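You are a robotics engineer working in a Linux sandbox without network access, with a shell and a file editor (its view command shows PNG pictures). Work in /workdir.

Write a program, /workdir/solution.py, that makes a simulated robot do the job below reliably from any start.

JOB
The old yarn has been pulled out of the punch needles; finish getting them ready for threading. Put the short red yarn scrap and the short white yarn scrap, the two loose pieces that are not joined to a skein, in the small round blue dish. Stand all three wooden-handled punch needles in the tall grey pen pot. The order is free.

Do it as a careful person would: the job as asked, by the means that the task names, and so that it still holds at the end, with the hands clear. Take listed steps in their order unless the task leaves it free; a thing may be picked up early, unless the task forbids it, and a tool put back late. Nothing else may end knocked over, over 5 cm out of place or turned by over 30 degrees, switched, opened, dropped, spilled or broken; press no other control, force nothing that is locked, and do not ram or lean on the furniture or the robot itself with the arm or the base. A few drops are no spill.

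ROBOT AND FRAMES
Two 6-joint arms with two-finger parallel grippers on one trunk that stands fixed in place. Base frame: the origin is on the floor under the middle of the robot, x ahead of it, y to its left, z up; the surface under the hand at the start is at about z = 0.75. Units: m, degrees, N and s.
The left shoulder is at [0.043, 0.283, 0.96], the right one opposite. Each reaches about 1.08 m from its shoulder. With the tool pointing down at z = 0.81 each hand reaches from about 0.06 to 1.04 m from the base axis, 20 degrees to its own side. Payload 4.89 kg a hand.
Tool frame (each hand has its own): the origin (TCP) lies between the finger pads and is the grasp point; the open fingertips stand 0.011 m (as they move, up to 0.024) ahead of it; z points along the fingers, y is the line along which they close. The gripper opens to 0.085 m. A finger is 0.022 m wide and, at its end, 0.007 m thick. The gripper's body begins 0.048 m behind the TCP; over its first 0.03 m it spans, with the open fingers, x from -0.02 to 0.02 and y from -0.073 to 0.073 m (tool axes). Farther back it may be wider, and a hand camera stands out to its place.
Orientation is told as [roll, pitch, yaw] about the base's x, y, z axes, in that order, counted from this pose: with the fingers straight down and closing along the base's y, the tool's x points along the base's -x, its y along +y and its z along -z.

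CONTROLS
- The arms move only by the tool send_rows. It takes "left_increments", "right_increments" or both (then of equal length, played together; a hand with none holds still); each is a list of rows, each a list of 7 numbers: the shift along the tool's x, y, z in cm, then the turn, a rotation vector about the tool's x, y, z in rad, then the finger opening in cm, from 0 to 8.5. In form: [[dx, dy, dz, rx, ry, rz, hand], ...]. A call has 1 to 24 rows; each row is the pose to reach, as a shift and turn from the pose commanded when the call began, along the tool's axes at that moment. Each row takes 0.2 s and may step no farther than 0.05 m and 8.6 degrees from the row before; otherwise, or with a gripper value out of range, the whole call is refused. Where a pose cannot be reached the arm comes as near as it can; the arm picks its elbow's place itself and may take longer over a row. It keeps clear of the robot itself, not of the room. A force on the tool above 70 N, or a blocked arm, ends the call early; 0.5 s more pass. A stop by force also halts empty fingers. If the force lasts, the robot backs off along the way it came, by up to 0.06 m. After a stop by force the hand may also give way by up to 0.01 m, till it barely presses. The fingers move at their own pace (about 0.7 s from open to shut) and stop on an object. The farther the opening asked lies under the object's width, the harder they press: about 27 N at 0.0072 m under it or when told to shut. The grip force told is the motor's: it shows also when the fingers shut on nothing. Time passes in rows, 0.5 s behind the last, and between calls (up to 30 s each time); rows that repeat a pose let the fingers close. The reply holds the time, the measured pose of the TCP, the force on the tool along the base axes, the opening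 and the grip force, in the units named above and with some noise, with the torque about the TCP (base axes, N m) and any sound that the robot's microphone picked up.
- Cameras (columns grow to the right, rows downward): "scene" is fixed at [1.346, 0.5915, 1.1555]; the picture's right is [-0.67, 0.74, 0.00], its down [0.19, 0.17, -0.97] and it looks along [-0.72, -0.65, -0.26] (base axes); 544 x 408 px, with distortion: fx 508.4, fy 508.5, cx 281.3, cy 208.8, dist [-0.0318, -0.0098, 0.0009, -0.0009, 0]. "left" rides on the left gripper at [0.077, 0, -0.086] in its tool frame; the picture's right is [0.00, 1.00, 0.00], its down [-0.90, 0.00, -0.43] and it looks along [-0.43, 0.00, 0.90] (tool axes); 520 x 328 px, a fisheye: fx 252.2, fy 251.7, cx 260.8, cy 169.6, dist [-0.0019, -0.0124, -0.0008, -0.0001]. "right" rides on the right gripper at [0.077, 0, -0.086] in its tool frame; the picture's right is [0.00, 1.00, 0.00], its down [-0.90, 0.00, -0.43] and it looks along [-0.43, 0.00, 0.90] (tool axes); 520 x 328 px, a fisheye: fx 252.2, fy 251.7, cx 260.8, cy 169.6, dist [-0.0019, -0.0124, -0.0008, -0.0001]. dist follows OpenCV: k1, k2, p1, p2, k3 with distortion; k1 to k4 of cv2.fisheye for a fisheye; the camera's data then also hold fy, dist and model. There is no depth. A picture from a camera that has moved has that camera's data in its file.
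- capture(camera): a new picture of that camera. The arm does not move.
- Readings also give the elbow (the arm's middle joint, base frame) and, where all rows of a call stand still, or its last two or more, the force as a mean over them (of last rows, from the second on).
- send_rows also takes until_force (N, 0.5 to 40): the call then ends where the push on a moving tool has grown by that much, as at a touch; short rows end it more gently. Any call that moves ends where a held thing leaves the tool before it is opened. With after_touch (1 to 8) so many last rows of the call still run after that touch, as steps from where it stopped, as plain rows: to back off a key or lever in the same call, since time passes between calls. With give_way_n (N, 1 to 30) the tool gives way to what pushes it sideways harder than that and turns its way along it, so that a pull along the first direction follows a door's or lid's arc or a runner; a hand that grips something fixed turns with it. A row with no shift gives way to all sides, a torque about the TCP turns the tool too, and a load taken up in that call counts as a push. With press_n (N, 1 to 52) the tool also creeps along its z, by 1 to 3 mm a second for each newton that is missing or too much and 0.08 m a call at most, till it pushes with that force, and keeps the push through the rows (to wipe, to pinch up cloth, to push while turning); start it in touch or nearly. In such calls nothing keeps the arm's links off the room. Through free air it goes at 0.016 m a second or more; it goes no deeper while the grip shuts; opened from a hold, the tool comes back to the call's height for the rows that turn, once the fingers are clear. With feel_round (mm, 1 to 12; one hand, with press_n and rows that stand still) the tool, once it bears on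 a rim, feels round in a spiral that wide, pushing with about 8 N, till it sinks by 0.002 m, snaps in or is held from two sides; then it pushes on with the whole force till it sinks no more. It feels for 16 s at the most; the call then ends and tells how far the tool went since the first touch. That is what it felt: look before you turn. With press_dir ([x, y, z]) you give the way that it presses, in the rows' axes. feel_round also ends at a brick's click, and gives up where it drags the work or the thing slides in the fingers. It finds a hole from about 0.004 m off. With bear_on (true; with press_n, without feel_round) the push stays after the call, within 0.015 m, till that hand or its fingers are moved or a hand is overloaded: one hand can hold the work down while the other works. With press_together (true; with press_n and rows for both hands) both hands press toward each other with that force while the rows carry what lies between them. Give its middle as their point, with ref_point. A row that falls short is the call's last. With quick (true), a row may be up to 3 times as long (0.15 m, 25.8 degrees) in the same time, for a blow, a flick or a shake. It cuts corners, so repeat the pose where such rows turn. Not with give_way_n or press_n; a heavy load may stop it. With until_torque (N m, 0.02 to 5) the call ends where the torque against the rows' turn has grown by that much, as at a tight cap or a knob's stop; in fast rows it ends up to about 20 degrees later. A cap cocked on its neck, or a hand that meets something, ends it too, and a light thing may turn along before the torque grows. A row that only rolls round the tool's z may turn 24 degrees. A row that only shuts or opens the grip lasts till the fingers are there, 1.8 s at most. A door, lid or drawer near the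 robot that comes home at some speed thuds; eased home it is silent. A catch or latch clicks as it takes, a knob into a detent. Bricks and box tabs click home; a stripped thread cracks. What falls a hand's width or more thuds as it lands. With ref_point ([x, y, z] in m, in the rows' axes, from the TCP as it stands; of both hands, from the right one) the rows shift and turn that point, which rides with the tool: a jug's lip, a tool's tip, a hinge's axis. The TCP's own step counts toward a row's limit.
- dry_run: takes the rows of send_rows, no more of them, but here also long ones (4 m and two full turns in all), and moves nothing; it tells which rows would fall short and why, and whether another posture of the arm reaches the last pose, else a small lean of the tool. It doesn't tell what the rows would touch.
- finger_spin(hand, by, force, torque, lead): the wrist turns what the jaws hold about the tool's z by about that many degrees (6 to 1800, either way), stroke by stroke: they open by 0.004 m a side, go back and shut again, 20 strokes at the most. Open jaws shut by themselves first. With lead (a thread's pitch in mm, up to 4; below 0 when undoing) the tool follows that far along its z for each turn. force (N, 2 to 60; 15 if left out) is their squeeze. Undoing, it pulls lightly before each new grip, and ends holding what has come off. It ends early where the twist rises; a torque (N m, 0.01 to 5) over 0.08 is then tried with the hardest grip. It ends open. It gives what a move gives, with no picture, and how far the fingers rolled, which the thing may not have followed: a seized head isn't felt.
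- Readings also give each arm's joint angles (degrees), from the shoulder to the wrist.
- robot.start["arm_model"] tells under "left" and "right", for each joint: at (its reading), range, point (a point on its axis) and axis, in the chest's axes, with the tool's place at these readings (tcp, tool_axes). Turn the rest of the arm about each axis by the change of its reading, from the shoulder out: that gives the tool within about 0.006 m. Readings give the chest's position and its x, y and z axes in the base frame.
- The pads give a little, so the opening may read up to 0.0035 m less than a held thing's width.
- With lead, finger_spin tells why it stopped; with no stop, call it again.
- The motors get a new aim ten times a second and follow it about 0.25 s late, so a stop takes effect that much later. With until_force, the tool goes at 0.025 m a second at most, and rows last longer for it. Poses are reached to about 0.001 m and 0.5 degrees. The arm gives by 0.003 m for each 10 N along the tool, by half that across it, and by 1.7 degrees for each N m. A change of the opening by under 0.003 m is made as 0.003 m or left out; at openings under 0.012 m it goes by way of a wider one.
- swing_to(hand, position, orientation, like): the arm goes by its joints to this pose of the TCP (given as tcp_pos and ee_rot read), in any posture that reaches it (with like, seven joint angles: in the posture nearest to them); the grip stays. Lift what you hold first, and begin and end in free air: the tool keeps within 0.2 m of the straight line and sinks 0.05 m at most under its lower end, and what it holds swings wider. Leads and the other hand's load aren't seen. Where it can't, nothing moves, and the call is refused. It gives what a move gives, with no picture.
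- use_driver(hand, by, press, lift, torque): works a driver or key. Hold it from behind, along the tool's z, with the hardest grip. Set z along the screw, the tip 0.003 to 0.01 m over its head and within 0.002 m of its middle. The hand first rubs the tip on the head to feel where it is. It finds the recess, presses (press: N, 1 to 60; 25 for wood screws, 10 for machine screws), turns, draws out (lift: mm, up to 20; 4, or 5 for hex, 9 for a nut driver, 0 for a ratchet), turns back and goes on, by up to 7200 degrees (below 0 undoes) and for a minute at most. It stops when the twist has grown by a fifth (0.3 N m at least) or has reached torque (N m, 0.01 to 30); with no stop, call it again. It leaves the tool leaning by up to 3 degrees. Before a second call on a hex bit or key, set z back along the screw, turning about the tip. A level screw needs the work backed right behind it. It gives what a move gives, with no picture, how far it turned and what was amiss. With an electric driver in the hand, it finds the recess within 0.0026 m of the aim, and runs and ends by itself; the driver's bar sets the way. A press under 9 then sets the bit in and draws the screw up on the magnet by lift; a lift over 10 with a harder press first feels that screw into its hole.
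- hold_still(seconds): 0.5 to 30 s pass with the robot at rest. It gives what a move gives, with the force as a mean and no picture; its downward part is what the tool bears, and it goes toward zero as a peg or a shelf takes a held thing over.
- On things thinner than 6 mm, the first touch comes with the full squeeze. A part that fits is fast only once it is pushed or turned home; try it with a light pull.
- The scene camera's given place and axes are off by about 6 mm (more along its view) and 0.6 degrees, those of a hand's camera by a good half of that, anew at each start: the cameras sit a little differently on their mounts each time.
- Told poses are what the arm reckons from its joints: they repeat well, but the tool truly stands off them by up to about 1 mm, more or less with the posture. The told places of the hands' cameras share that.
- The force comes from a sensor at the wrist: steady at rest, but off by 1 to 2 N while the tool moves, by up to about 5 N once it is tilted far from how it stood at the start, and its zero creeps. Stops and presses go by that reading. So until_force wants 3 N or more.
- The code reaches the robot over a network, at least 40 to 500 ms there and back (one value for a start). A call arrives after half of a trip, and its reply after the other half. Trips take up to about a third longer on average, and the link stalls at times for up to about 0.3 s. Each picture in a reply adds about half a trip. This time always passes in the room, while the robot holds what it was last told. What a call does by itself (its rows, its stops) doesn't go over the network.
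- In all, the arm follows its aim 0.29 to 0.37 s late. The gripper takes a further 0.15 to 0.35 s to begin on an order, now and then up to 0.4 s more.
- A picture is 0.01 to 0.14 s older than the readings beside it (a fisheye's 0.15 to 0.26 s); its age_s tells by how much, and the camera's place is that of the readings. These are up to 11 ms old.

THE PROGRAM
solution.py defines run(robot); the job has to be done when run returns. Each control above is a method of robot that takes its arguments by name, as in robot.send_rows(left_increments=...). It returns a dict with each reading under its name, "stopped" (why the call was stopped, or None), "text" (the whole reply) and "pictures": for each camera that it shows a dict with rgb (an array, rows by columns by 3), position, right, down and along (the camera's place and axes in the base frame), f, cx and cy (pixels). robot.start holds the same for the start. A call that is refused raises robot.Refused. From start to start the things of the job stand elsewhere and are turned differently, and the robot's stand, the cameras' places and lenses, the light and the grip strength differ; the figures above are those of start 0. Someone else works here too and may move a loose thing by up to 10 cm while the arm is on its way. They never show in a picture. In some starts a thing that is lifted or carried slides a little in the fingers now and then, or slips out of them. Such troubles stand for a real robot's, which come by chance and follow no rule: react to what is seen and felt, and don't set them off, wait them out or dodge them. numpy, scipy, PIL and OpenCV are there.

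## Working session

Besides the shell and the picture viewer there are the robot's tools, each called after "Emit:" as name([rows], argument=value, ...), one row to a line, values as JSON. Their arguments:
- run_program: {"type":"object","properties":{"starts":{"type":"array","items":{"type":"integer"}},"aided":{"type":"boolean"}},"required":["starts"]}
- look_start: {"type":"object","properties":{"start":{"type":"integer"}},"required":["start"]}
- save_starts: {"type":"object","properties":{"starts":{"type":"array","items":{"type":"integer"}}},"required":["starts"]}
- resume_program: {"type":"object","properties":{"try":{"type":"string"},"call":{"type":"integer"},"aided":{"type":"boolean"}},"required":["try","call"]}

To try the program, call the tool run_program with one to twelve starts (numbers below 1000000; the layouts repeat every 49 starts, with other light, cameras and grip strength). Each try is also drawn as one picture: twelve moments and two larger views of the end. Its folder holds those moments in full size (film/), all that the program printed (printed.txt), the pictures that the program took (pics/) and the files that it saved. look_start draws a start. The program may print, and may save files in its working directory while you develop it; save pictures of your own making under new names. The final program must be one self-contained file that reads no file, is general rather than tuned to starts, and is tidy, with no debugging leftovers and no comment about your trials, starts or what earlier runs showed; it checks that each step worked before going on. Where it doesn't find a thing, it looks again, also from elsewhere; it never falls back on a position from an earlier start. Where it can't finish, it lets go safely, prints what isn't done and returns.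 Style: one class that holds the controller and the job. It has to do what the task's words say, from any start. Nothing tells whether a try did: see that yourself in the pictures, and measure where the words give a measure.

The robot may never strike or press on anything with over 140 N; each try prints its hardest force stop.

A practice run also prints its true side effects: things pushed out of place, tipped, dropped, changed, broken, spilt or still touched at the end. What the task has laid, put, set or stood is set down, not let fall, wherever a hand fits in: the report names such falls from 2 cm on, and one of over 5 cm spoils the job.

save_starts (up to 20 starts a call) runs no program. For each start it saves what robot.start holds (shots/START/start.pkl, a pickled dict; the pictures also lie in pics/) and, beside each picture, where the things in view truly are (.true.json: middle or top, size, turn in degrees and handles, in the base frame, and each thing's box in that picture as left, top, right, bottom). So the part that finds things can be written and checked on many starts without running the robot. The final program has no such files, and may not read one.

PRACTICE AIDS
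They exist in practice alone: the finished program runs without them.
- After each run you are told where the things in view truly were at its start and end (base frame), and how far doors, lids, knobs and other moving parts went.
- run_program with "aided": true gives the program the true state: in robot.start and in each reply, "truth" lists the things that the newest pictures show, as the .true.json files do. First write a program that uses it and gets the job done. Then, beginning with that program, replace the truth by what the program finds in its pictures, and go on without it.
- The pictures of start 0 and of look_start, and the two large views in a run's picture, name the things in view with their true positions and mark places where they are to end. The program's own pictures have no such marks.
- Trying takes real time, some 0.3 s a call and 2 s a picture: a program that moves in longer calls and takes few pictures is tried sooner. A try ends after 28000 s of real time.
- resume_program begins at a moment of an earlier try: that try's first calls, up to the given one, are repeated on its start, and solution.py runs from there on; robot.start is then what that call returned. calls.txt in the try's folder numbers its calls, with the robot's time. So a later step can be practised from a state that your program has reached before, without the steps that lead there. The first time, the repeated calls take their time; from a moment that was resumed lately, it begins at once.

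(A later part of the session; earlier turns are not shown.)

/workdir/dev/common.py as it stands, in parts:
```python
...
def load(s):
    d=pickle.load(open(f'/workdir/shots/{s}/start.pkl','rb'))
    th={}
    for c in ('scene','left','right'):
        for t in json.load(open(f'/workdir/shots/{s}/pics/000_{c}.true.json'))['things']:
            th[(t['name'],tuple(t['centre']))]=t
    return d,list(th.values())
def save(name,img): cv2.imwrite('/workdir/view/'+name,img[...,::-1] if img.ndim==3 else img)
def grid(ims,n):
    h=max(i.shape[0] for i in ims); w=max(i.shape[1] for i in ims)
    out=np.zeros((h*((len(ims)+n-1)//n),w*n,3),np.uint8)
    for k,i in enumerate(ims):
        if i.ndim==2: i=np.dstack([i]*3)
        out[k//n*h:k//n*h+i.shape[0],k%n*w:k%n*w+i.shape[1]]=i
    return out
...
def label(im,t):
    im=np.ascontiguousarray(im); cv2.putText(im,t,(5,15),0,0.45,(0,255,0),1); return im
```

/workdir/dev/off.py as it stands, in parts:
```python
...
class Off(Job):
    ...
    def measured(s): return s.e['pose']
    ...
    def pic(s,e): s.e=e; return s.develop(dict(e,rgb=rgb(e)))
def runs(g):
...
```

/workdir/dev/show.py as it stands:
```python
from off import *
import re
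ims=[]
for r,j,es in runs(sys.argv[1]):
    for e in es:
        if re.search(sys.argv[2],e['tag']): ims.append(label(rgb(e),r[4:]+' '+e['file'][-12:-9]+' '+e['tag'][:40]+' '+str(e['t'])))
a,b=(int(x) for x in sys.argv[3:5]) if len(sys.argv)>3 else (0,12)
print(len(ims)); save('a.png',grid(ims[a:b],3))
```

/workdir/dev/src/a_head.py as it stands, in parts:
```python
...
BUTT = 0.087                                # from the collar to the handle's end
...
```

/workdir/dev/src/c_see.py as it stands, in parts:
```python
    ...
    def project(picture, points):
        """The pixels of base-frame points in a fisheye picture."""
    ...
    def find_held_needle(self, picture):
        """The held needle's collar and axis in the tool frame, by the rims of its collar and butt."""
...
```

Emit:
run_program(starts=[122,119,346,260,203,354,205,297,257,199])

```text
start 122: the program ran to its end; ended at 268 s after 127 calls; force stops 0; side effects: none; picture: runs/017_start122/film.png
truly, at the start (base frame, m): white yarn scrap middle [0.442, -0.101, 0.753]; dish for yarn ends middle [0.675, -0.1, 0.773], turned -81.0 degrees; red yarn scrap middle [0.452, 0.016, 0.753]; punch needle middle [0.851, -0.117, 0.764], turned 171.0 degrees; pen pot middle [1.002, -0.037, 0.799], turned 161.0 degrees; punch needle middle [0.849, -0.086, 0.764], turned 168.0 degrees; punch needle middle [0.842, -0.051, 0.764], turned 170.0 degrees; embroidery frame middle [0.845, -0.43, 0.787], turned 90.0 degrees; red yarn middle [0.645, 0.111, 0.753]; yarn skein middle [0.614, 0.3, 0.79], turned 90.0 degrees; yarn skein middle [0.739, 0.33, 0.79], turned 90.0 degrees; phone holder's jaw middle [1.019, 0.151, 1.034], slid to -0.0 (shut 0.0, open 0.02); black yarn middle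 [0.862, 0.196, 0.754]
truly, at the end (base frame, m): white yarn scrap middle [0.67, -0.097, 0.76]; dish for yarn ends middle [0.675, -0.1, 0.773], turned -81.0 degrees; red yarn scrap middle [0.674, -0.092, 0.765]; punch needle middle [0.99, -0.053, 0.819], turned 164.0 degrees; pen pot middle [1.0, -0.037, 0.799], turned 162.0 degrees; punch needle middle [0.993, -0.034, 0.808], turned 169.0 degrees; punch needle middle [0.999, -0.017, 0.823], turned 169.0 degrees; yarn skein middle [0.614, 0.3, 0.79], turned 90.0 degrees; red yarn middle [0.645, 0.111, 0.753]; yarn skein middle [0.739, 0.33, 0.79], turned 90.0 degrees
truly, parts that move: phone holder's jaw slides from 0 (shut) to 20 (open) mm: -0 at the start, -0 to -0 on the way, -0 at the end
Done: scraps in the dish, needles in the pen pot.

start 119: the program ran to its end; ended at 362 s after 144 calls; force stops 0; side effects: pen pot tipped; pen pot was pushed out of place; picture: runs/017_start119/film.png
truly, at the start (base frame, m): white yarn scrap middle [0.492, -0.101, 0.753]; dish for yarn ends middle [0.7, -0.023, 0.773], turned -88.0 degrees; red yarn scrap middle [0.502, 0.016, 0.753]; punch needle middle [0.901, -0.117, 0.764], turned 171.0 degrees; pen pot middle [0.931, 0.091, 0.799], turned -71.0 degrees; punch needle middle [0.899, -0.086, 0.764], turned 168.0 degrees; punch needle middle [0.892, -0.051, 0.764], turned 170.0 degrees; yarn skein middle [0.664, 0.3, 0.79], turned 90.0 degrees; red yarn middle [0.695, 0.111, 0.753]; embroidery frame middle [0.895, -0.43, 0.787], turned 90.0 degrees; yarn skein middle [0.789, 0.33, 0.79], turned 90.0 degrees
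truly, at the end (base frame, m): white yarn scrap middle [0.694, -0.024, 0.76]; dish for yarn ends middle [0.7, -0.023, 0.773], turned -88.0 degrees; red yarn scrap middle [0.697, -0.015, 0.763]; punch needle middle [0.988, -0.176, 0.764], turned -155.0 degrees; pen pot middle [1.018, 0.105, 0.789], turned -84.0 degrees; punch needle middle [1.054, 0.119, 0.765], turned 11.0 degrees; punch needle middle [1.078, 0.101, 0.766], turned 6.0 degrees; yarn skein middle [0.664, 0.3, 0.79], turned 90.0 degrees; red yarn middle [0.695, 0.111, 0.753]; yarn skein middle [0.789, 0.33, 0.79], turned 90.0 degrees
truly, parts that move: phone holder's jaw slides from 0 (shut) to 20 (open) mm: -0 at the start, -0 to -0 on the way, -0 at the end
t 263.2 refit [ 0.4444 -0.6667 -5.4444  0.466   0.3209]
Trying again: the needle did not get into the pot
t 293.2 refit [ 2.6667 -1.1111  4.4444  0.4231  0.135 ]
Giving up: the pen pot is not to be seen
Not done: 3 of 3 needles are seen to stand in the pen pot

start 346: the program ran to its end; ended at 271 s after 119 calls; force stops 0; side effects: none; picture: runs/017_start346/film.png
truly, at the start (base frame, m): white yarn scrap middle [0.392, -0.051, 0.753]; dish for yarn ends middle [0.564, -0.043, 0.773], turned 155.0 degrees; red yarn scrap middle [0.402, 0.066, 0.753]; punch needle middle [0.801, -0.067, 0.764], turned 171.0 degrees; pen pot middle [0.96, 0.049, 0.799], turned -171.0 degrees; punch needle middle [0.799, -0.036, 0.764], turned 168.0 degrees; punch needle middle [0.792, -0.001, 0.764], turned 170.0 degrees; yarn skein middle [0.564, 0.35, 0.79], turned 90.0 degrees; red yarn middle [0.595, 0.161, 0.753]; embroidery frame middle [0.795, -0.38, 0.787], turned 90.0 degrees; yarn skein middle [0.689, 0.38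, 0.79], turned 90.0 degrees
truly, at the end (base frame, m): white yarn scrap middle [0.559, -0.044, 0.761]; dish for yarn ends middle [0.564, -0.043, 0.773], turned 155.0 degrees; red yarn scrap middle [0.565, -0.036, 0.764]; punch needle middle [0.952, 0.034, 0.819], turned 173.0 degrees; pen pot middle [0.959, 0.053, 0.799], turned -170.0 degrees; punch needle middle [0.958, 0.073, 0.821], turned 161.0 degrees; punch needle middle [0.951, 0.055, 0.813], turned 171.0 degrees; yarn skein middle [0.564, 0.35, 0.79], turned 90.0 degrees; red yarn middle [0.595, 0.161, 0.753]; yarn skein middle [0.689, 0.38, 0.79], turned 90.0 degrees
truly, parts that move: phone holder's jaw slides from 0 (shut) to 20 (open) mm: -0 at the start, -0 to -0 on the way, -0 at the end
Done: scraps in the dish, needles in the pen pot.

start 260: the program ran to its end; ended at 264 s after 119 calls; force stops 0; side effects: none; picture: runs/017_start260/film.png
truly, at the start (base frame, m): white yarn scrap middle [0.442, -0.101, 0.753]; dish for yarn ends middle [0.585, -0.043, 0.773], turned 1.0 degrees; red yarn scrap middle [0.452, 0.016, 0.753]; punch needle middle [0.851, -0.117, 0.764], turned 171.0 degrees; pen pot middle [0.897, 0.076, 0.799], turned -136.0 degrees; punch needle middle [0.849, -0.086, 0.764], turned 168.0 degrees; punch needle middle [0.842, -0.051, 0.764], turned 170.0 degrees; yarn skein middle [0.614, 0.3, 0.79], turned 90.0 degrees; yarn skein middle [0.739, 0.33, 0.79], turned 90.0 degrees; red yarn middle [0.645, 0.111, 0.753]; embroidery frame middle [0.845, -0.429, 0.787], turned 90.0 degrees
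truly, at the end (base frame, m): white yarn scrap middle [0.583, -0.044, 0.762]; dish for yarn ends middle [0.585, -0.043, 0.773], turned 1.0 degrees; red yarn scrap middle [0.586, -0.033, 0.763]; punch needle middle [0.894, 0.096, 0.819], turned 170.0 degrees; pen pot middle [0.896, 0.077, 0.799], turned -135.0 degrees; punch needle middle [0.887, 0.059, 0.82], turned 169.0 degrees; punch needle middle [0.888, 0.078, 0.812], turned 165.0 degrees; yarn skein middle [0.614, 0.3, 0.79], turned 90.0 degrees; red yarn middle [0.645, 0.111, 0.753]; yarn skein middle [0.739, 0.33, 0.79], turned 90.0 degrees
truly, parts that move: phone holder's jaw slides from 0 (shut) to 20 (open) mm: -0 at the start, -0 to -0 on the way, -0 at the end
Done: scraps in the dish, needles in the pen pot.

start 203: the program ran to its end; ended at 274 s after 119 calls; force stops 0; side effects: none; picture: runs/017_start203/film.png
truly, at the start (base frame, m): white yarn scrap middle [0.442, -0.051, 0.753]; dish for yarn ends middle [0.612, -0.048, 0.773], turned 68.0 degrees; red yarn scrap middle [0.452, 0.066, 0.753]; punch needle middle [0.851, -0.067, 0.764], turned 171.0 degrees; pen pot middle [1.018, 0.142, 0.799], turned 88.0 degrees; punch needle middle [0.849, -0.036, 0.764], turned 168.0 degrees; punch needle middle [0.842, -0.001, 0.764], turned 170.0 degrees; yarn skein middle [0.614, 0.35, 0.79], turned 90.0 degrees; red yarn middle [0.645, 0.161, 0.753]; yarn skein middle [0.739, 0.38, 0.79], turned 90.0 degrees; black yarn middle [0.862, 0.246, 0.754]; embroidery frame middle [0.845, -0.38, 0.787], turned 90.0 degrees; phone holder's jaw middle [1.019, 0.201, 1.034], slid to -0.0 (shut 0.0, open 0.02)
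truly, at the end (base frame, m): white yarn scrap middle [0.607, -0.047, 0.76]; dish for yarn ends middle [0.612, -0.048, 0.773], turned 68.0 degrees; red yarn scrap middle [0.615, -0.042, 0.764]; punch needle middle [1.011, 0.125, 0.819], turned 176.0 degrees; pen pot middle [1.017, 0.143, 0.799], turned 88.0 degrees; punch needle middle [1.015, 0.163, 0.82], turned 175.0 degrees; punch needle middle [1.009, 0.144, 0.812], turned 178.0 degrees; yarn skein middle [0.614, 0.35, 0.79], turned 90.0 degrees; red yarn middle [0.645, 0.161, 0.753]; yarn skein middle [0.739, 0.38, 0.79], turned 90.0 degrees
truly, parts that move: phone holder's jaw slides from 0 (shut) to 20 (open) mm: -0 at the start, -0 to -0 on the way, -0 at the end
Done: scraps in the dish, needles in the pen pot.

start 354: the program ran to its end; ended at 300 s after 119 calls; force stops 0; side effects: none; picture: runs/017_start354/film.png
truly, at the start (base frame, m): white yarn scrap middle [0.492, -0.051, 0.753]; dish for yarn ends middle [0.713, -0.047, 0.773], turned 46.0 degrees; red yarn scrap middle [0.502, 0.066, 0.753]; punch needle middle [0.901, -0.067, 0.764], turned 171.0 degrees; pen pot middle [1.034, 0.083, 0.799], turned 135.0 degrees; punch needle middle [0.899, -0.036, 0.764], turned 168.0 degrees; punch needle middle [0.892, -0.001, 0.764], turned 170.0 degrees; yarn skein middle [0.664, 0.35, 0.79], turned 90.0 degrees; red yarn middle [0.695, 0.161, 0.753]
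truly, at the end (base frame, m): white yarn scrap middle [0.71, -0.047, 0.761]; dish for yarn ends middle [0.713, -0.047, 0.773], turned 46.0 degrees; red yarn scrap middle [0.723, -0.049, 0.762]; punch needle middle [1.024, 0.066, 0.819], turned 170.0 degrees; pen pot middle [1.033, 0.083, 0.799], turned 135.0 degrees; punch needle middle [1.031, 0.103, 0.821], turned 167.0 degrees; punch needle middle [1.025, 0.085, 0.813], turned 167.0 degrees; yarn skein middle [0.664, 0.35, 0.79], turned 90.0 degrees; red yarn middle [0.695, 0.161, 0.753]
truly, parts that move: phone holder's jaw slides from 0 (shut) to 20 (open) mm: -0 at the start, -0 to -0 on the way, -0 at the end
Done: scraps in the dish, needles in the pen pot.

start 205: the program ran to its end; ended at 268 s after 119 calls; force stops 0; side effects: none; picture: runs/017_start205/film.png
truly, at the start (base frame, m): white yarn scrap middle [0.492, -0.001, 0.753]; dish for yarn ends middle [0.649, -0.009, 0.773], turned 20.0 degrees; red yarn scrap middle [0.502, 0.116, 0.753]; punch needle middle [0.901, -0.017, 0.764], turned 171.0 degrees; pen pot middle [0.961, 0.172, 0.799], turned 125.0 degrees; punch needle middle [0.899, 0.014, 0.764], turned 168.0 degrees; punch needle middle [0.892, 0.049, 0.764], turned 170.0 degrees; yarn skein middle [0.664, 0.4, 0.79], turned 90.0 degrees; red yarn middle [0.695, 0.211, 0.753]
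truly, at the end (base frame, m): white yarn scrap middle [0.645, -0.011, 0.76]; dish for yarn ends middle [0.649, -0.009, 0.773], turned 20.0 degrees; red yarn scrap middle [0.647, 0.0, 0.764]; punch needle middle [0.954, 0.156, 0.819], turned 174.0 degrees; pen pot middle [0.959, 0.176, 0.799], turned 124.0 degrees; punch needle middle [0.956, 0.195, 0.82], turned 176.0 degrees; punch needle middle [0.951, 0.176, 0.813], turned -178.0 degrees; red yarn middle [0.695, 0.211, 0.753]; yarn skein middle [0.664, 0.4, 0.79], turned 90.0 degrees
truly, parts that move: phone holder's jaw slides from 0 (shut) to 20 (open) mm: -0 at the start, -0 to -0 on the way, -0 at the end
Done: scraps in the dish, needles in the pen pot.

start 297: the program ran to its end; ended at 273 s after 119 calls; force stops 0; side effects: none; picture: runs/017_start297/film.png
truly, at the start (base frame, m): white yarn scrap middle [0.392, -0.051, 0.753]; dish for yarn ends middle [0.564, -0.043, 0.773], turned 155.0 degrees; red yarn scrap middle [0.402, 0.066, 0.753]; punch needle middle [0.801, -0.067, 0.764], turned 171.0 degrees; pen pot middle [0.96, 0.049, 0.799], turned -171.0 degrees; punch needle middle [0.799, -0.036, 0.764], turned 168.0 degrees; punch needle middle [0.792, -0.001, 0.764], turned 170.0 degrees; embroidery frame middle [0.795, -0.38, 0.787], turned 90.0 degrees; red yarn middle [0.595, 0.161, 0.753]; yarn skein middle [0.564, 0.35, 0.79], turned 90.0 degrees
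truly, at the end (base frame, m): white yarn scrap middle [0.563, -0.045, 0.761]; dish for yarn ends middle [0.564, -0.043, 0.773], turned 155.0 degrees; red yarn scrap middle [0.56, -0.038, 0.762]; punch needle middle [0.952, 0.032, 0.819], turned 170.0 degrees; pen pot middle [0.959, 0.05, 0.799], turned -170.0 degrees; punch needle middle [0.958, 0.07, 0.821], turned 160.0 degrees; punch needle middle [0.951, 0.052, 0.813], turned 169.0 degrees; yarn skein middle [0.564, 0.35, 0.79], turned 90.0 degrees; red yarn middle [0.595, 0.161, 0.753]; yarn skein middle [0.689, 0.38, 0.79], turned 90.0 degrees
truly, parts that move: phone holder's jaw slides from 0 (shut) to 20 (open) mm: -0 at the start, -0 to -0 on the way, -0 at the end
Done: scraps in the dish, needles in the pen pot.

start 257: the program ran to its end; ended at 303 s after 119 calls; force stops 0; side effects: none; picture: runs/017_start257/film.png
truly, at the start (base frame, m): white yarn scrap middle [0.442, -0.051, 0.753]; dish for yarn ends middle [0.701, -0.011, 0.773], turned -92.0 degrees; red yarn scrap middle [0.452, 0.066, 0.753]; punch needle middle [0.851, -0.067, 0.764], turned 171.0 degrees; pen pot middle [0.968, 0.15, 0.799], turned 66.0 degrees; punch needle middle [0.849, -0.036, 0.764], turned 168.0 degrees; punch needle middle [0.842, -0.001, 0.764], turned 170.0 degrees; yarn skein middle [0.614, 0.35, 0.79], turned 90.0 degrees; red yarn middle [0.645, 0.161, 0.753]; yarn skein middle [0.739, 0.38, 0.79], turned 90.0 degrees
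truly, at the end (base frame, m): white yarn scrap middle [0.695, -0.008, 0.76]; dish for yarn ends middle [0.701, -0.009, 0.773], turned -92.0 degrees; red yarn scrap middle [0.7, 0.0, 0.767]; punch needle middle [0.961, 0.133, 0.819], turned 174.0 degrees; pen pot middle [0.967, 0.151, 0.799], turned 65.0 degrees; punch needle middle [0.966, 0.172, 0.821], turned 166.0 degrees; punch needle middle [0.959, 0.153, 0.813], turned 172.0 degrees; yarn skein middle [0.614, 0.35, 0.79], turned 90.0 degrees; red yarn middle [0.645, 0.161, 0.753]; yarn skein middle [0.739, 0.38, 0.79], turned 90.0 degrees
truly, parts that move: phone holder's jaw slides from 0 (shut) to 20 (open) mm: -0 at the start, -0 to -0 on the way, -0 at the end
t 163.3 refit [ 0.     -0.4444 -3.1111  0.7326  0.3799]
Done: scraps in the dish, needles in the pen pot.

start 199: the program ran to its end; ended at 268 s after 119 calls; force stops 0; side effects: none; picture: runs/017_start199/film.png
truly, at the start (base frame, m): white yarn scrap middle [0.392, -0.051, 0.753]; dish for yarn ends middle [0.564, -0.043, 0.773], turned 155.0 degrees; red yarn scrap middle [0.402, 0.066, 0.753]; punch needle middle [0.801, -0.067, 0.764], turned 171.0 degrees; pen pot middle [0.96, 0.049, 0.799], turned -171.0 degrees; punch needle middle [0.799, -0.036, 0.764], turned 168.0 degrees; punch needle middle [0.792, -0.001, 0.764], turned 170.0 degrees; yarn skein middle [0.564, 0.35, 0.79], turned 90.0 degrees; red yarn middle [0.595, 0.161, 0.753]
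truly, at the end (base frame, m): white yarn scrap middle [0.558, -0.045, 0.761]; dish for yarn ends middle [0.564, -0.043, 0.773], turned 155.0 degrees; red yarn scrap middle [0.559, -0.038, 0.765]; punch needle middle [0.952, 0.032, 0.819], turned 170.0 degrees; pen pot middle [0.959, 0.05, 0.799], turned -170.0 degrees; punch needle middle [0.959, 0.07, 0.82], turned 160.0 degrees; punch needle middle [0.951, 0.052, 0.813], turned 172.0 degrees; yarn skein middle [0.564, 0.35, 0.79], turned 90.0 degrees; red yarn middle [0.595, 0.161, 0.753]; yarn skein middle [0.689, 0.38, 0.79], turned 90.0 degrees
truly, parts that move: phone holder's jaw slides from 0 (shut) to 20 (open) mm: -0 at the start, -0 to -0 on the way, -0 at the end
Done: scraps in the dish, needles in the pen pot.
```

```bash
cd /workdir/dev; python show.py 017_start119 'inspect_pot|insert' 4 19; python - <<'E'
from off import *
j=Off()
for f,r in pickle.load(open(f'/workdir/runs/017_start119/log.pkl','rb')):
    if 150<r['t']<315 and f!='travel': print(f,r['t'],r['left_tcp_pos'],r['left_ft_force'],(r['stopped'] or '')[:20])
E
```

```text
24
insert_needle 157.1 [0.8437, 0.1057, 0.9945] [2.8, -4.1, 0.0] 
insert_needle 165.6 [0.9204, 0.0945, 0.8937] [2.9, -3.5, 0.6] 
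insert_needle 167.8 [0.9203, 0.0944, 0.8874] [2.7, -3.4, 1.5] stopped in row 7 (le
set_fingers 170.2 [0.9202, 0.0944, 0.8875] [2.4, -3.6, 0.9] 
insert_needle 172.8 [0.8448, 0.106, 0.9013] [3.1, -3.5, 0.3] 
take_needle 193.8 [0.8316, -0.0726, 0.7785] [1.3, -2.2, 0.8] 
set_fingers 195.9 [0.8316, -0.0725, 0.7785] [1.4, -2.4, 0.8] 
shift 197.7 [0.8314, -0.0725, 0.8078] [1.5, -2.3, -0.3] 
insert_needle 210.4 [0.844, 0.1244, 0.9952] [2.9, -4.3, 0.1] 
insert_needle 218.6 [0.9032, 0.1161, 0.8937] [2.4, -3.6, 0.4] 
insert_needle 220.9 [0.9038, 0.1161, 0.8862] [3.2, -3.5, 1.3] stopped in row 7 (le
set_fingers 223.5 [0.9037, 0.1161, 0.8863] [2.3, -3.6, 0.6] 
insert_needle 226.1 [0.8284, 0.1276, 0.9001] [2.8, -3.9, 0.1] 
take_needle 246.8 [0.833, -0.1063, 0.7784] [1.3, -2.3, 0.5] 
set_fingers 249.0 [0.8329, -0.1063, 0.7783] [1.5, -2.2, 0.2] 
shift 250.7 [0.8325, -0.1062, 0.8083] [1.5, -2.4, -0.8] 
insert_needle 263.2 [0.8406, 0.0883, 0.9947] [2.3, -4.4, -0.1] 
insert_needle 267.8 [0.8684, 0.084, 0.959] [2.7, -4.5, 1.3] stopped in row 16 (l
insert_needle 271.4 [0.7768, 0.0977, 1.0092] [3.3, -4.4, -0.5] 
insert_needle 293.2 [0.8633, 0.1139, 0.9964] [2.3, -4.0, 0.2] 
insert_needle 301.5 [0.9217, 0.1048, 0.8955] [2.3, -3.8, 1.2] 
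insert_needle 304.5 [0.9216, 0.1048, 0.8774] [2.5, -4.1, 0.0] 
set_fingers 306.4 [0.9218, 0.105, 0.8773] [2.7, -4.0, 0.3] 
insert_needle 309.0 [0.8462, 0.1157, 0.8921] [2.9, -4.1, 0.3] 
```

View /workdir/view/a.png

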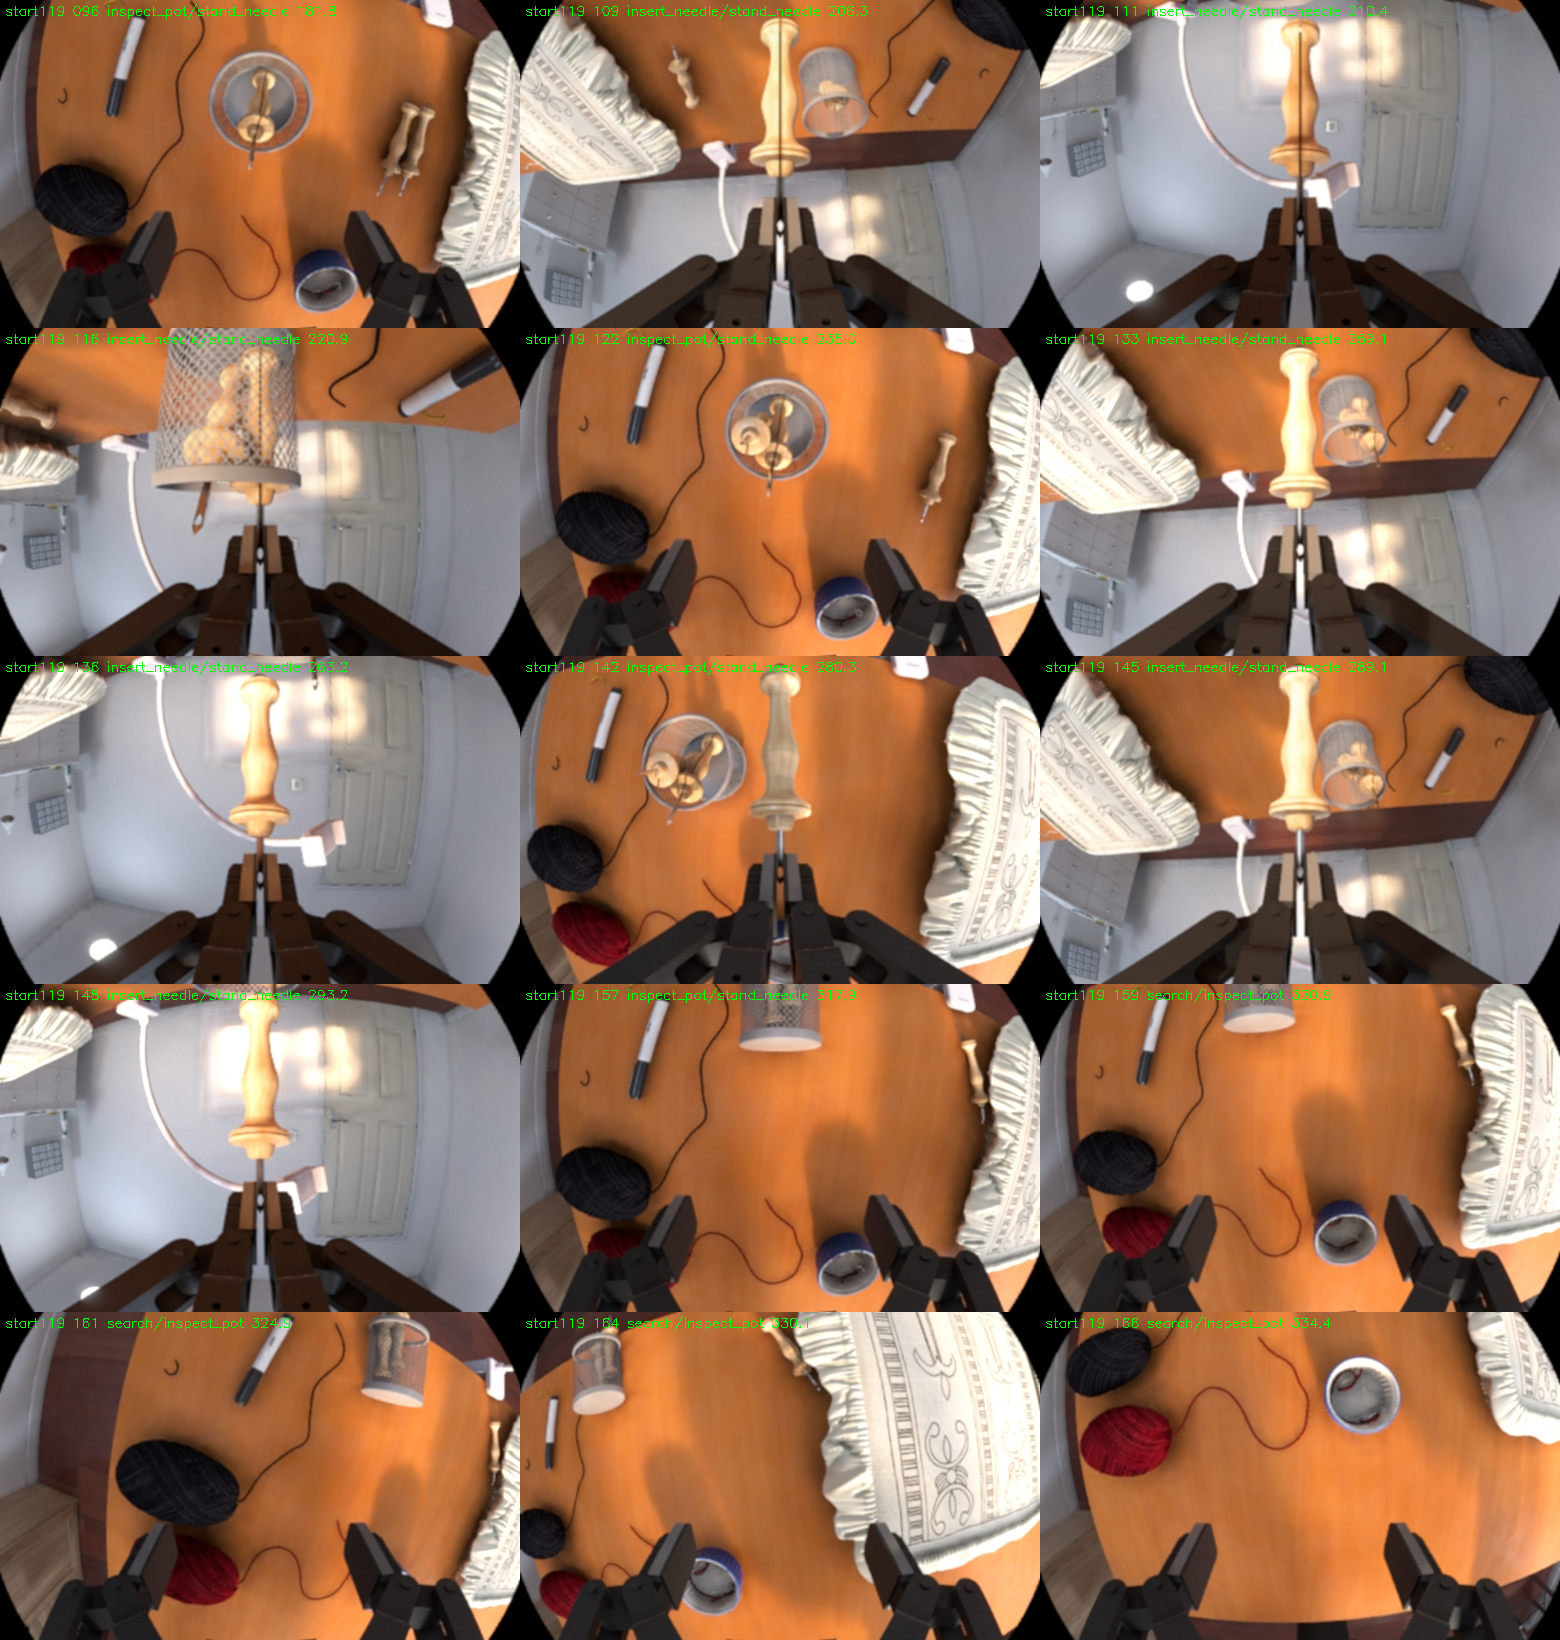

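```bash
cd /workdir/dev; cat > t18.py <<'E'
from off import *
ims=[]
def outline(j,p,c,a,col,im):
    P,R=j.measured()
    for rad,al in((.015,0),(.013,.084),(.0125,BUTT)):
        t=np.radians(np.arange(0,360,8))[:,None]; q=c+a*al+rad*(np.cos(t)*(0,1,0)+np.sin(t)*np.cross((0,1,0),a))
        for u,v in j.project(p,P+q@R.T): cv2.circle(im,(int((u-222+.5)*2.4),int((v+.5)*2.4)),0,col,1)
for g,t in(('010_start105',151),('010_start108',257.9),('010_start109',151.3),('012_start116',148.7),('012_start116',198),('017_start257',163.3),('017_start119',263.2),('017_start119',210.4)):
    for r,j,es in runs(g):
        k=[i for i,e in enumerate(es) if abs(e['t']-t)<.2][0]
        for e in es[k-1:k+1]:
            p=j.pic(e); j.needle=e['needle']; h=j.find_held_needle(p)
            im=cv2.resize(p['rgb'][:205,222:302],None,fx=2.4,fy=2.4,interpolation=cv2.INTER_CUBIC)
            outline(j,p,*j.needle,(0,0,255),im); outline(j,p,*h,(0,200,0),im); ims.append(label(im,r[9:]+' %.1f'%j.quality[2]))
save('a.png',grid(ims,8))
E
python t18.py
```

```text
Traceback (most recent call last):
  File "/workdir/dev/t18.py", line 10, in <module>
    k=[i for i,e in enumerate(es) if abs(e['t']-t)<.2][0]
      ~~~~~~~~~~~~~~~~~~~~~~~~~~~~~~~~~~~~~~~~~~~~~~~~^^^
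IndexError: list index out of range
```

View /workdir/view/a.png

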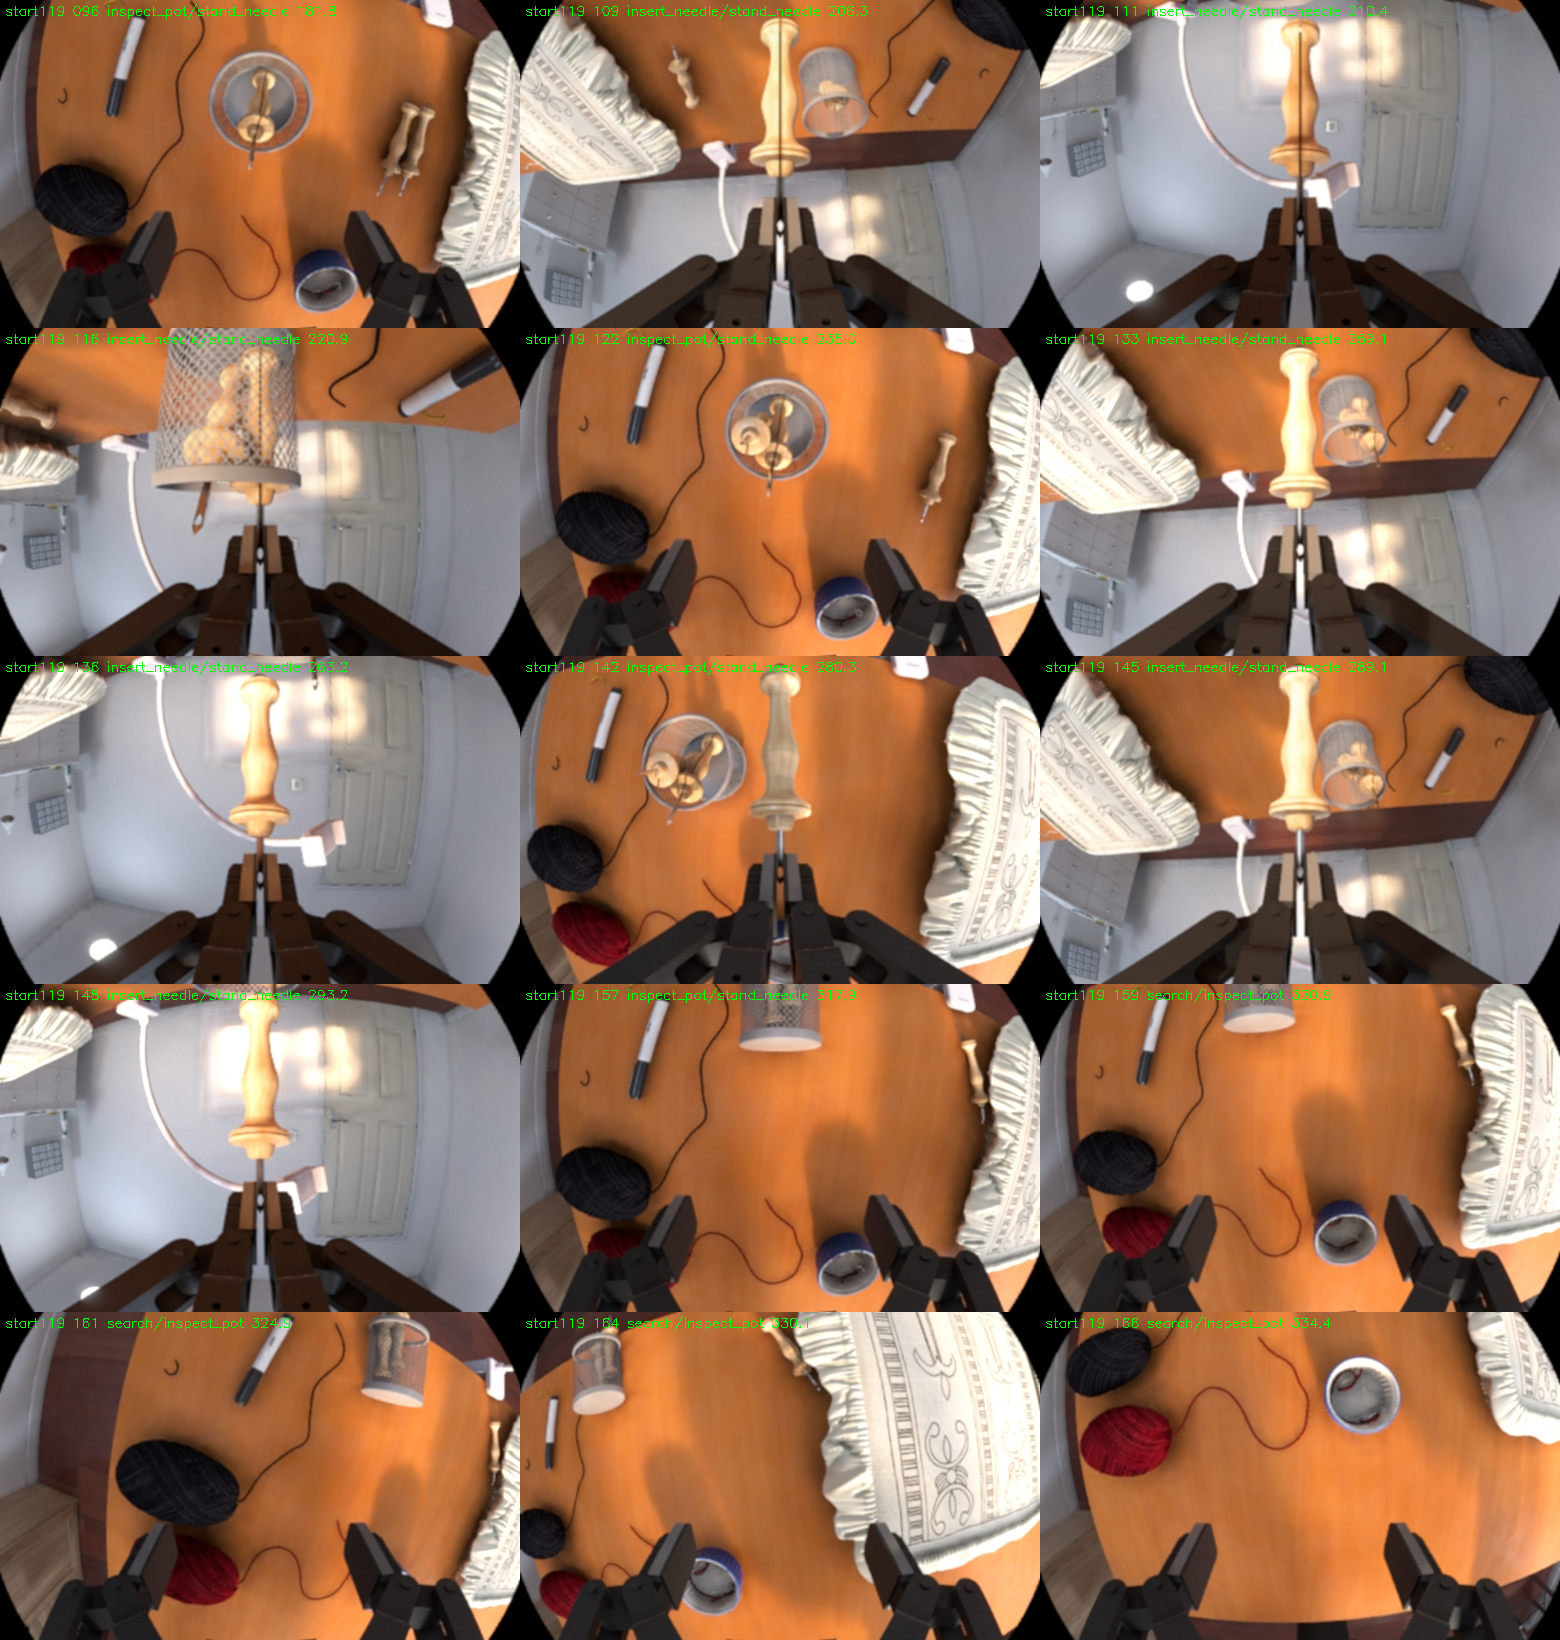

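```bash
cd /workdir/dev; rm ../view/a.png; sed -i "s/if abs(e\['t'\]-t)<.2\]\[0\]/if e['t']<t+.2][-1]/" t18.py; python t18.py
```

```text
(no output)
```

View /workdir/view/a.png

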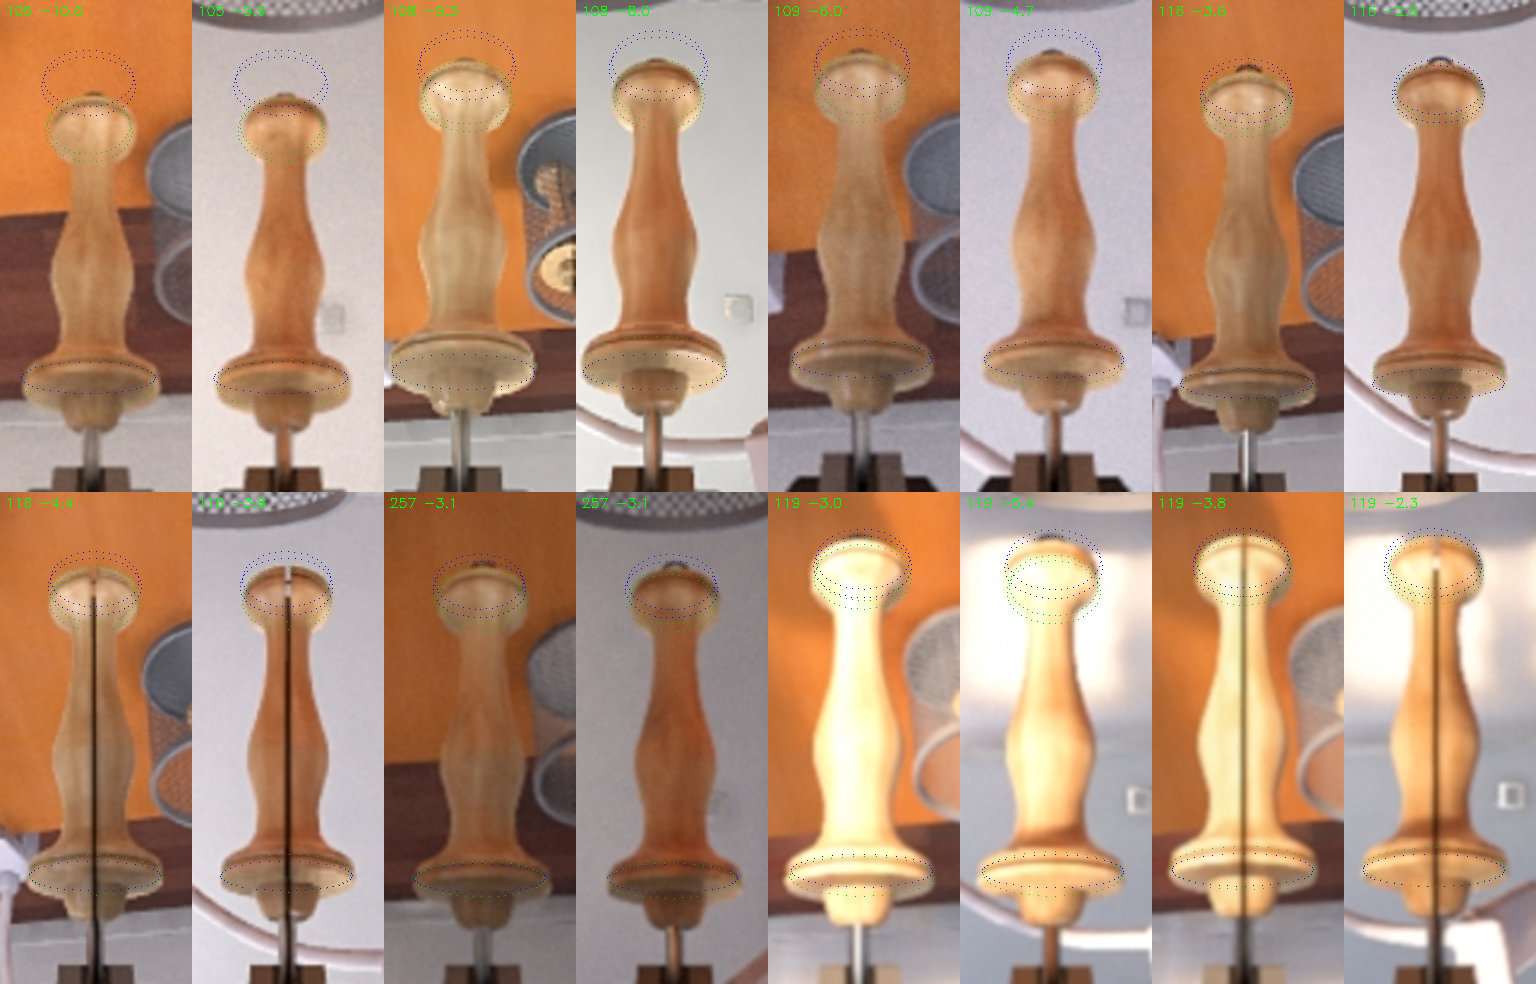

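```bash
cd /workdir/dev; wc -l src/*.py wrap.py; cat build.sh ed.py; cat src/a_head.py
```

```text
  135 src/a_head.py
  163 src/b_move.py
  297 src/c_see.py
  357 src/d_job.py
   38 wrap.py
  990 total
#!/bin/bash
cd /workdir/dev; cat src/a_head.py src/b_move.py src/c_see.py src/d_job.py "$@" > /workdir/solution.py; python -c "import ast;ast.parse(open('/workdir/solution.py').read())"
def sub(f,a,b):
    f='/workdir/dev/src/'+{'a':'a_head.py','b':'b_move.py','c':'c_see.py','d':'d_job.py'}[f]
    s=open(f).read(); assert s.count(a)==1,(f,s.count(a),a); open(f,'w').write(s.replace(a,b))
"""Put the two yarn scraps in the blue dish and stand the three punch needles in the pen pot.

The left hand works and looks. A scrap is pinched near one end, hung over the dish and coiled
into it. A needle is taken by its steel shaft, turned upright and lowered, handle first, until it
touches the pot's floor. Lengths are in metres and angles in degrees.
"""
import itertools

import cv2
import numpy as np
from scipy import ndimage
from scipy.spatial import cKDTree
from scipy.spatial.transform import Rotation

UP = np.array([0.0, 0.0, 1.0])
FINGERS_DOWN = np.diag([-1.0, 1.0, -1.0])

# The robot.
WIDE = 0.085                                # full opening of the fingers
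CAMERA = np.array([0.077, 0.0, -0.086])     # nominal place of the hand camera, tool frame
REACH = 0.814                               # from the arm's foot to the end of its forearm
TWIST_LIMIT = 172                           # of the last wrist joint

# The table and the things on it.
TABLE = 0.75
CLEAR_HEIGHT = 0.862                        # over everything but needles that stand in the pot
OVERHANG_DEPTH, OVERHANG_HEIGHT = 0.118, 1.015  # the phone holder juts in over the far edge
DISH_RADIUS, DISH_RIM = 0.045, 0.796
POT_RADIUS, POT_RIM = 0.04, 0.848
NEEDLE_AXIS = 0.7648                        # height of a lying needle's collar
BUTT = 0.087                                # from the collar to the handle's end
GRIP = 0.032                                # from the collar to where the shaft is held
HANDLE = np.array([                         # distance from the collar, radius there
    (-0.012, 0.0045), (-0.006, 0.006), (-0.002, 0.015), (0.002, 0.015), (0.006, 0.009),
    (0.013, 0.0075), (0.027, 0.0098), (0.045, 0.008), (0.065, 0.0065), (0.074, 0.008),
    (0.080, 0.013), (0.084, 0.013)])
NEEDLES = 3
COLOURS = ("white", "red")

# The motions.
LOOKOUTS = [(x, y, TABLE) for x in (0.45, 0.68, 0.9) for y in (-0.15, 0.05, 0.25)]
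SPIRAL = (                                  # into the dish: turn, distance from its middle, height
    (0, 0.04, 0.99), (0, 0.04, 0.92), (0, 0.03, 0.895), (45, 0.025, 0.86), (100, 0.02, 0.825), (170, 0.012, 0.795))
DESCENT = (                                 # into the pot: part of the way across, butt's height, slant
    (0.2, 0.84, 22), (0.6, 0.81, 15), (0.9, 0.785, 11), (1, 0.768, 8), (1, TABLE, 8))


def unit(vector):
    vector = np.asarray(vector, float)
    return vector / np.linalg.norm(vector, axis=-1, keepdims=True)


def level(heading):
    """The level unit vector, or vectors, of a heading."""
    angle = np.radians(heading)
    return np.stack([np.cos(angle), np.sin(angle), 0 * angle], -1)


def bearing(vector):
    return np.degrees(np.arctan2(vector[1], vector[0]))


def apart(points, point):
    """Distance seen from above."""
    return np.linalg.norm(np.asarray(points)[..., :2] - np.asarray(point)[..., :2], axis=-1)


def gap_to(points, others):
    """Distance, seen from above, of each point from the nearest of some others."""
    return cKDTree(np.reshape(others, (-1, 3))[:, :2]).query(np.asarray(points)[..., :2])[0]


def at(point, height):
    return np.array([point[0], point[1], height])


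def turn(axis, angle):
    return Rotation.from_rotvec(unit(axis) * np.radians(angle)).as_matrix()


def aim(heading=0.0, lean=0.0, roll=0.0):
    """Tool axes with the fingers leaning toward a heading; a roll of 180 puts the camera ahead."""
    return turn(UP, heading) @ turn([0, -1, 0], lean) @ FINGERS_DOWN @ turn(UP, roll)


def butt_of(collar, axis):
    return collar + axis * BUTT


def raised(picture, points, height):
    """Where the lines of sight to points on the table cross a height."""
    camera = picture["position"]
    return camera + (points - camera) * (camera[2] - height) / (camera[2] - TABLE)


def ring(radius, height):
    return level(np.arange(0, 360, 12.0)) * radius + UP * height


def lattice(middle, spans, steps):
    """All points of a regular grid around a middle, in any number of dimensions."""
    ticks = [m + np.arange(-round(span / step), round(span / step) + 1) * step
             for m, span, step in zip(middle, spans, steps)]
    return np.stack(np.meshgrid(*ticks, indexing="ij"), -1).reshape(-1, len(ticks))


def peak(score, middle, spans, steps):
    """The best point of a coarse-to-fine grid search, and its score."""
    spans, steps = np.array(spans, float), np.array(steps, float)
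    for _ in range(3):
        points = lattice(middle, spans, steps)
        scores = np.concatenate([score(points[i:i + 2000]) for i in range(0, len(points), 2000)])
        middle, spans, steps = points[scores.argmax()], np.minimum(spans, steps), steps / 3
    return middle, scores.max()


def disc(size):
    return cv2.getStructuringElement(cv2.MORPH_ELLIPSE, (size, size))


def grown(mask, size):
    return cv2.dilate(np.uint8(mask), disc(size)) > 0


def opened(mask, size):
    """A mask without its parts that are narrower than a size."""
    return cv2.morphologyEx(np.uint8(mask), cv2.MORPH_OPEN, disc(size)) > 0


def median(layer, size):
    """The local median of a positive layer."""
    scale = 250 / np.percentile(layer, 99.5)
    return np.float32((cv2.medianBlur(np.uint8(np.clip(layer * scale, 0, 255)), size) + 0.5) / scale)
```

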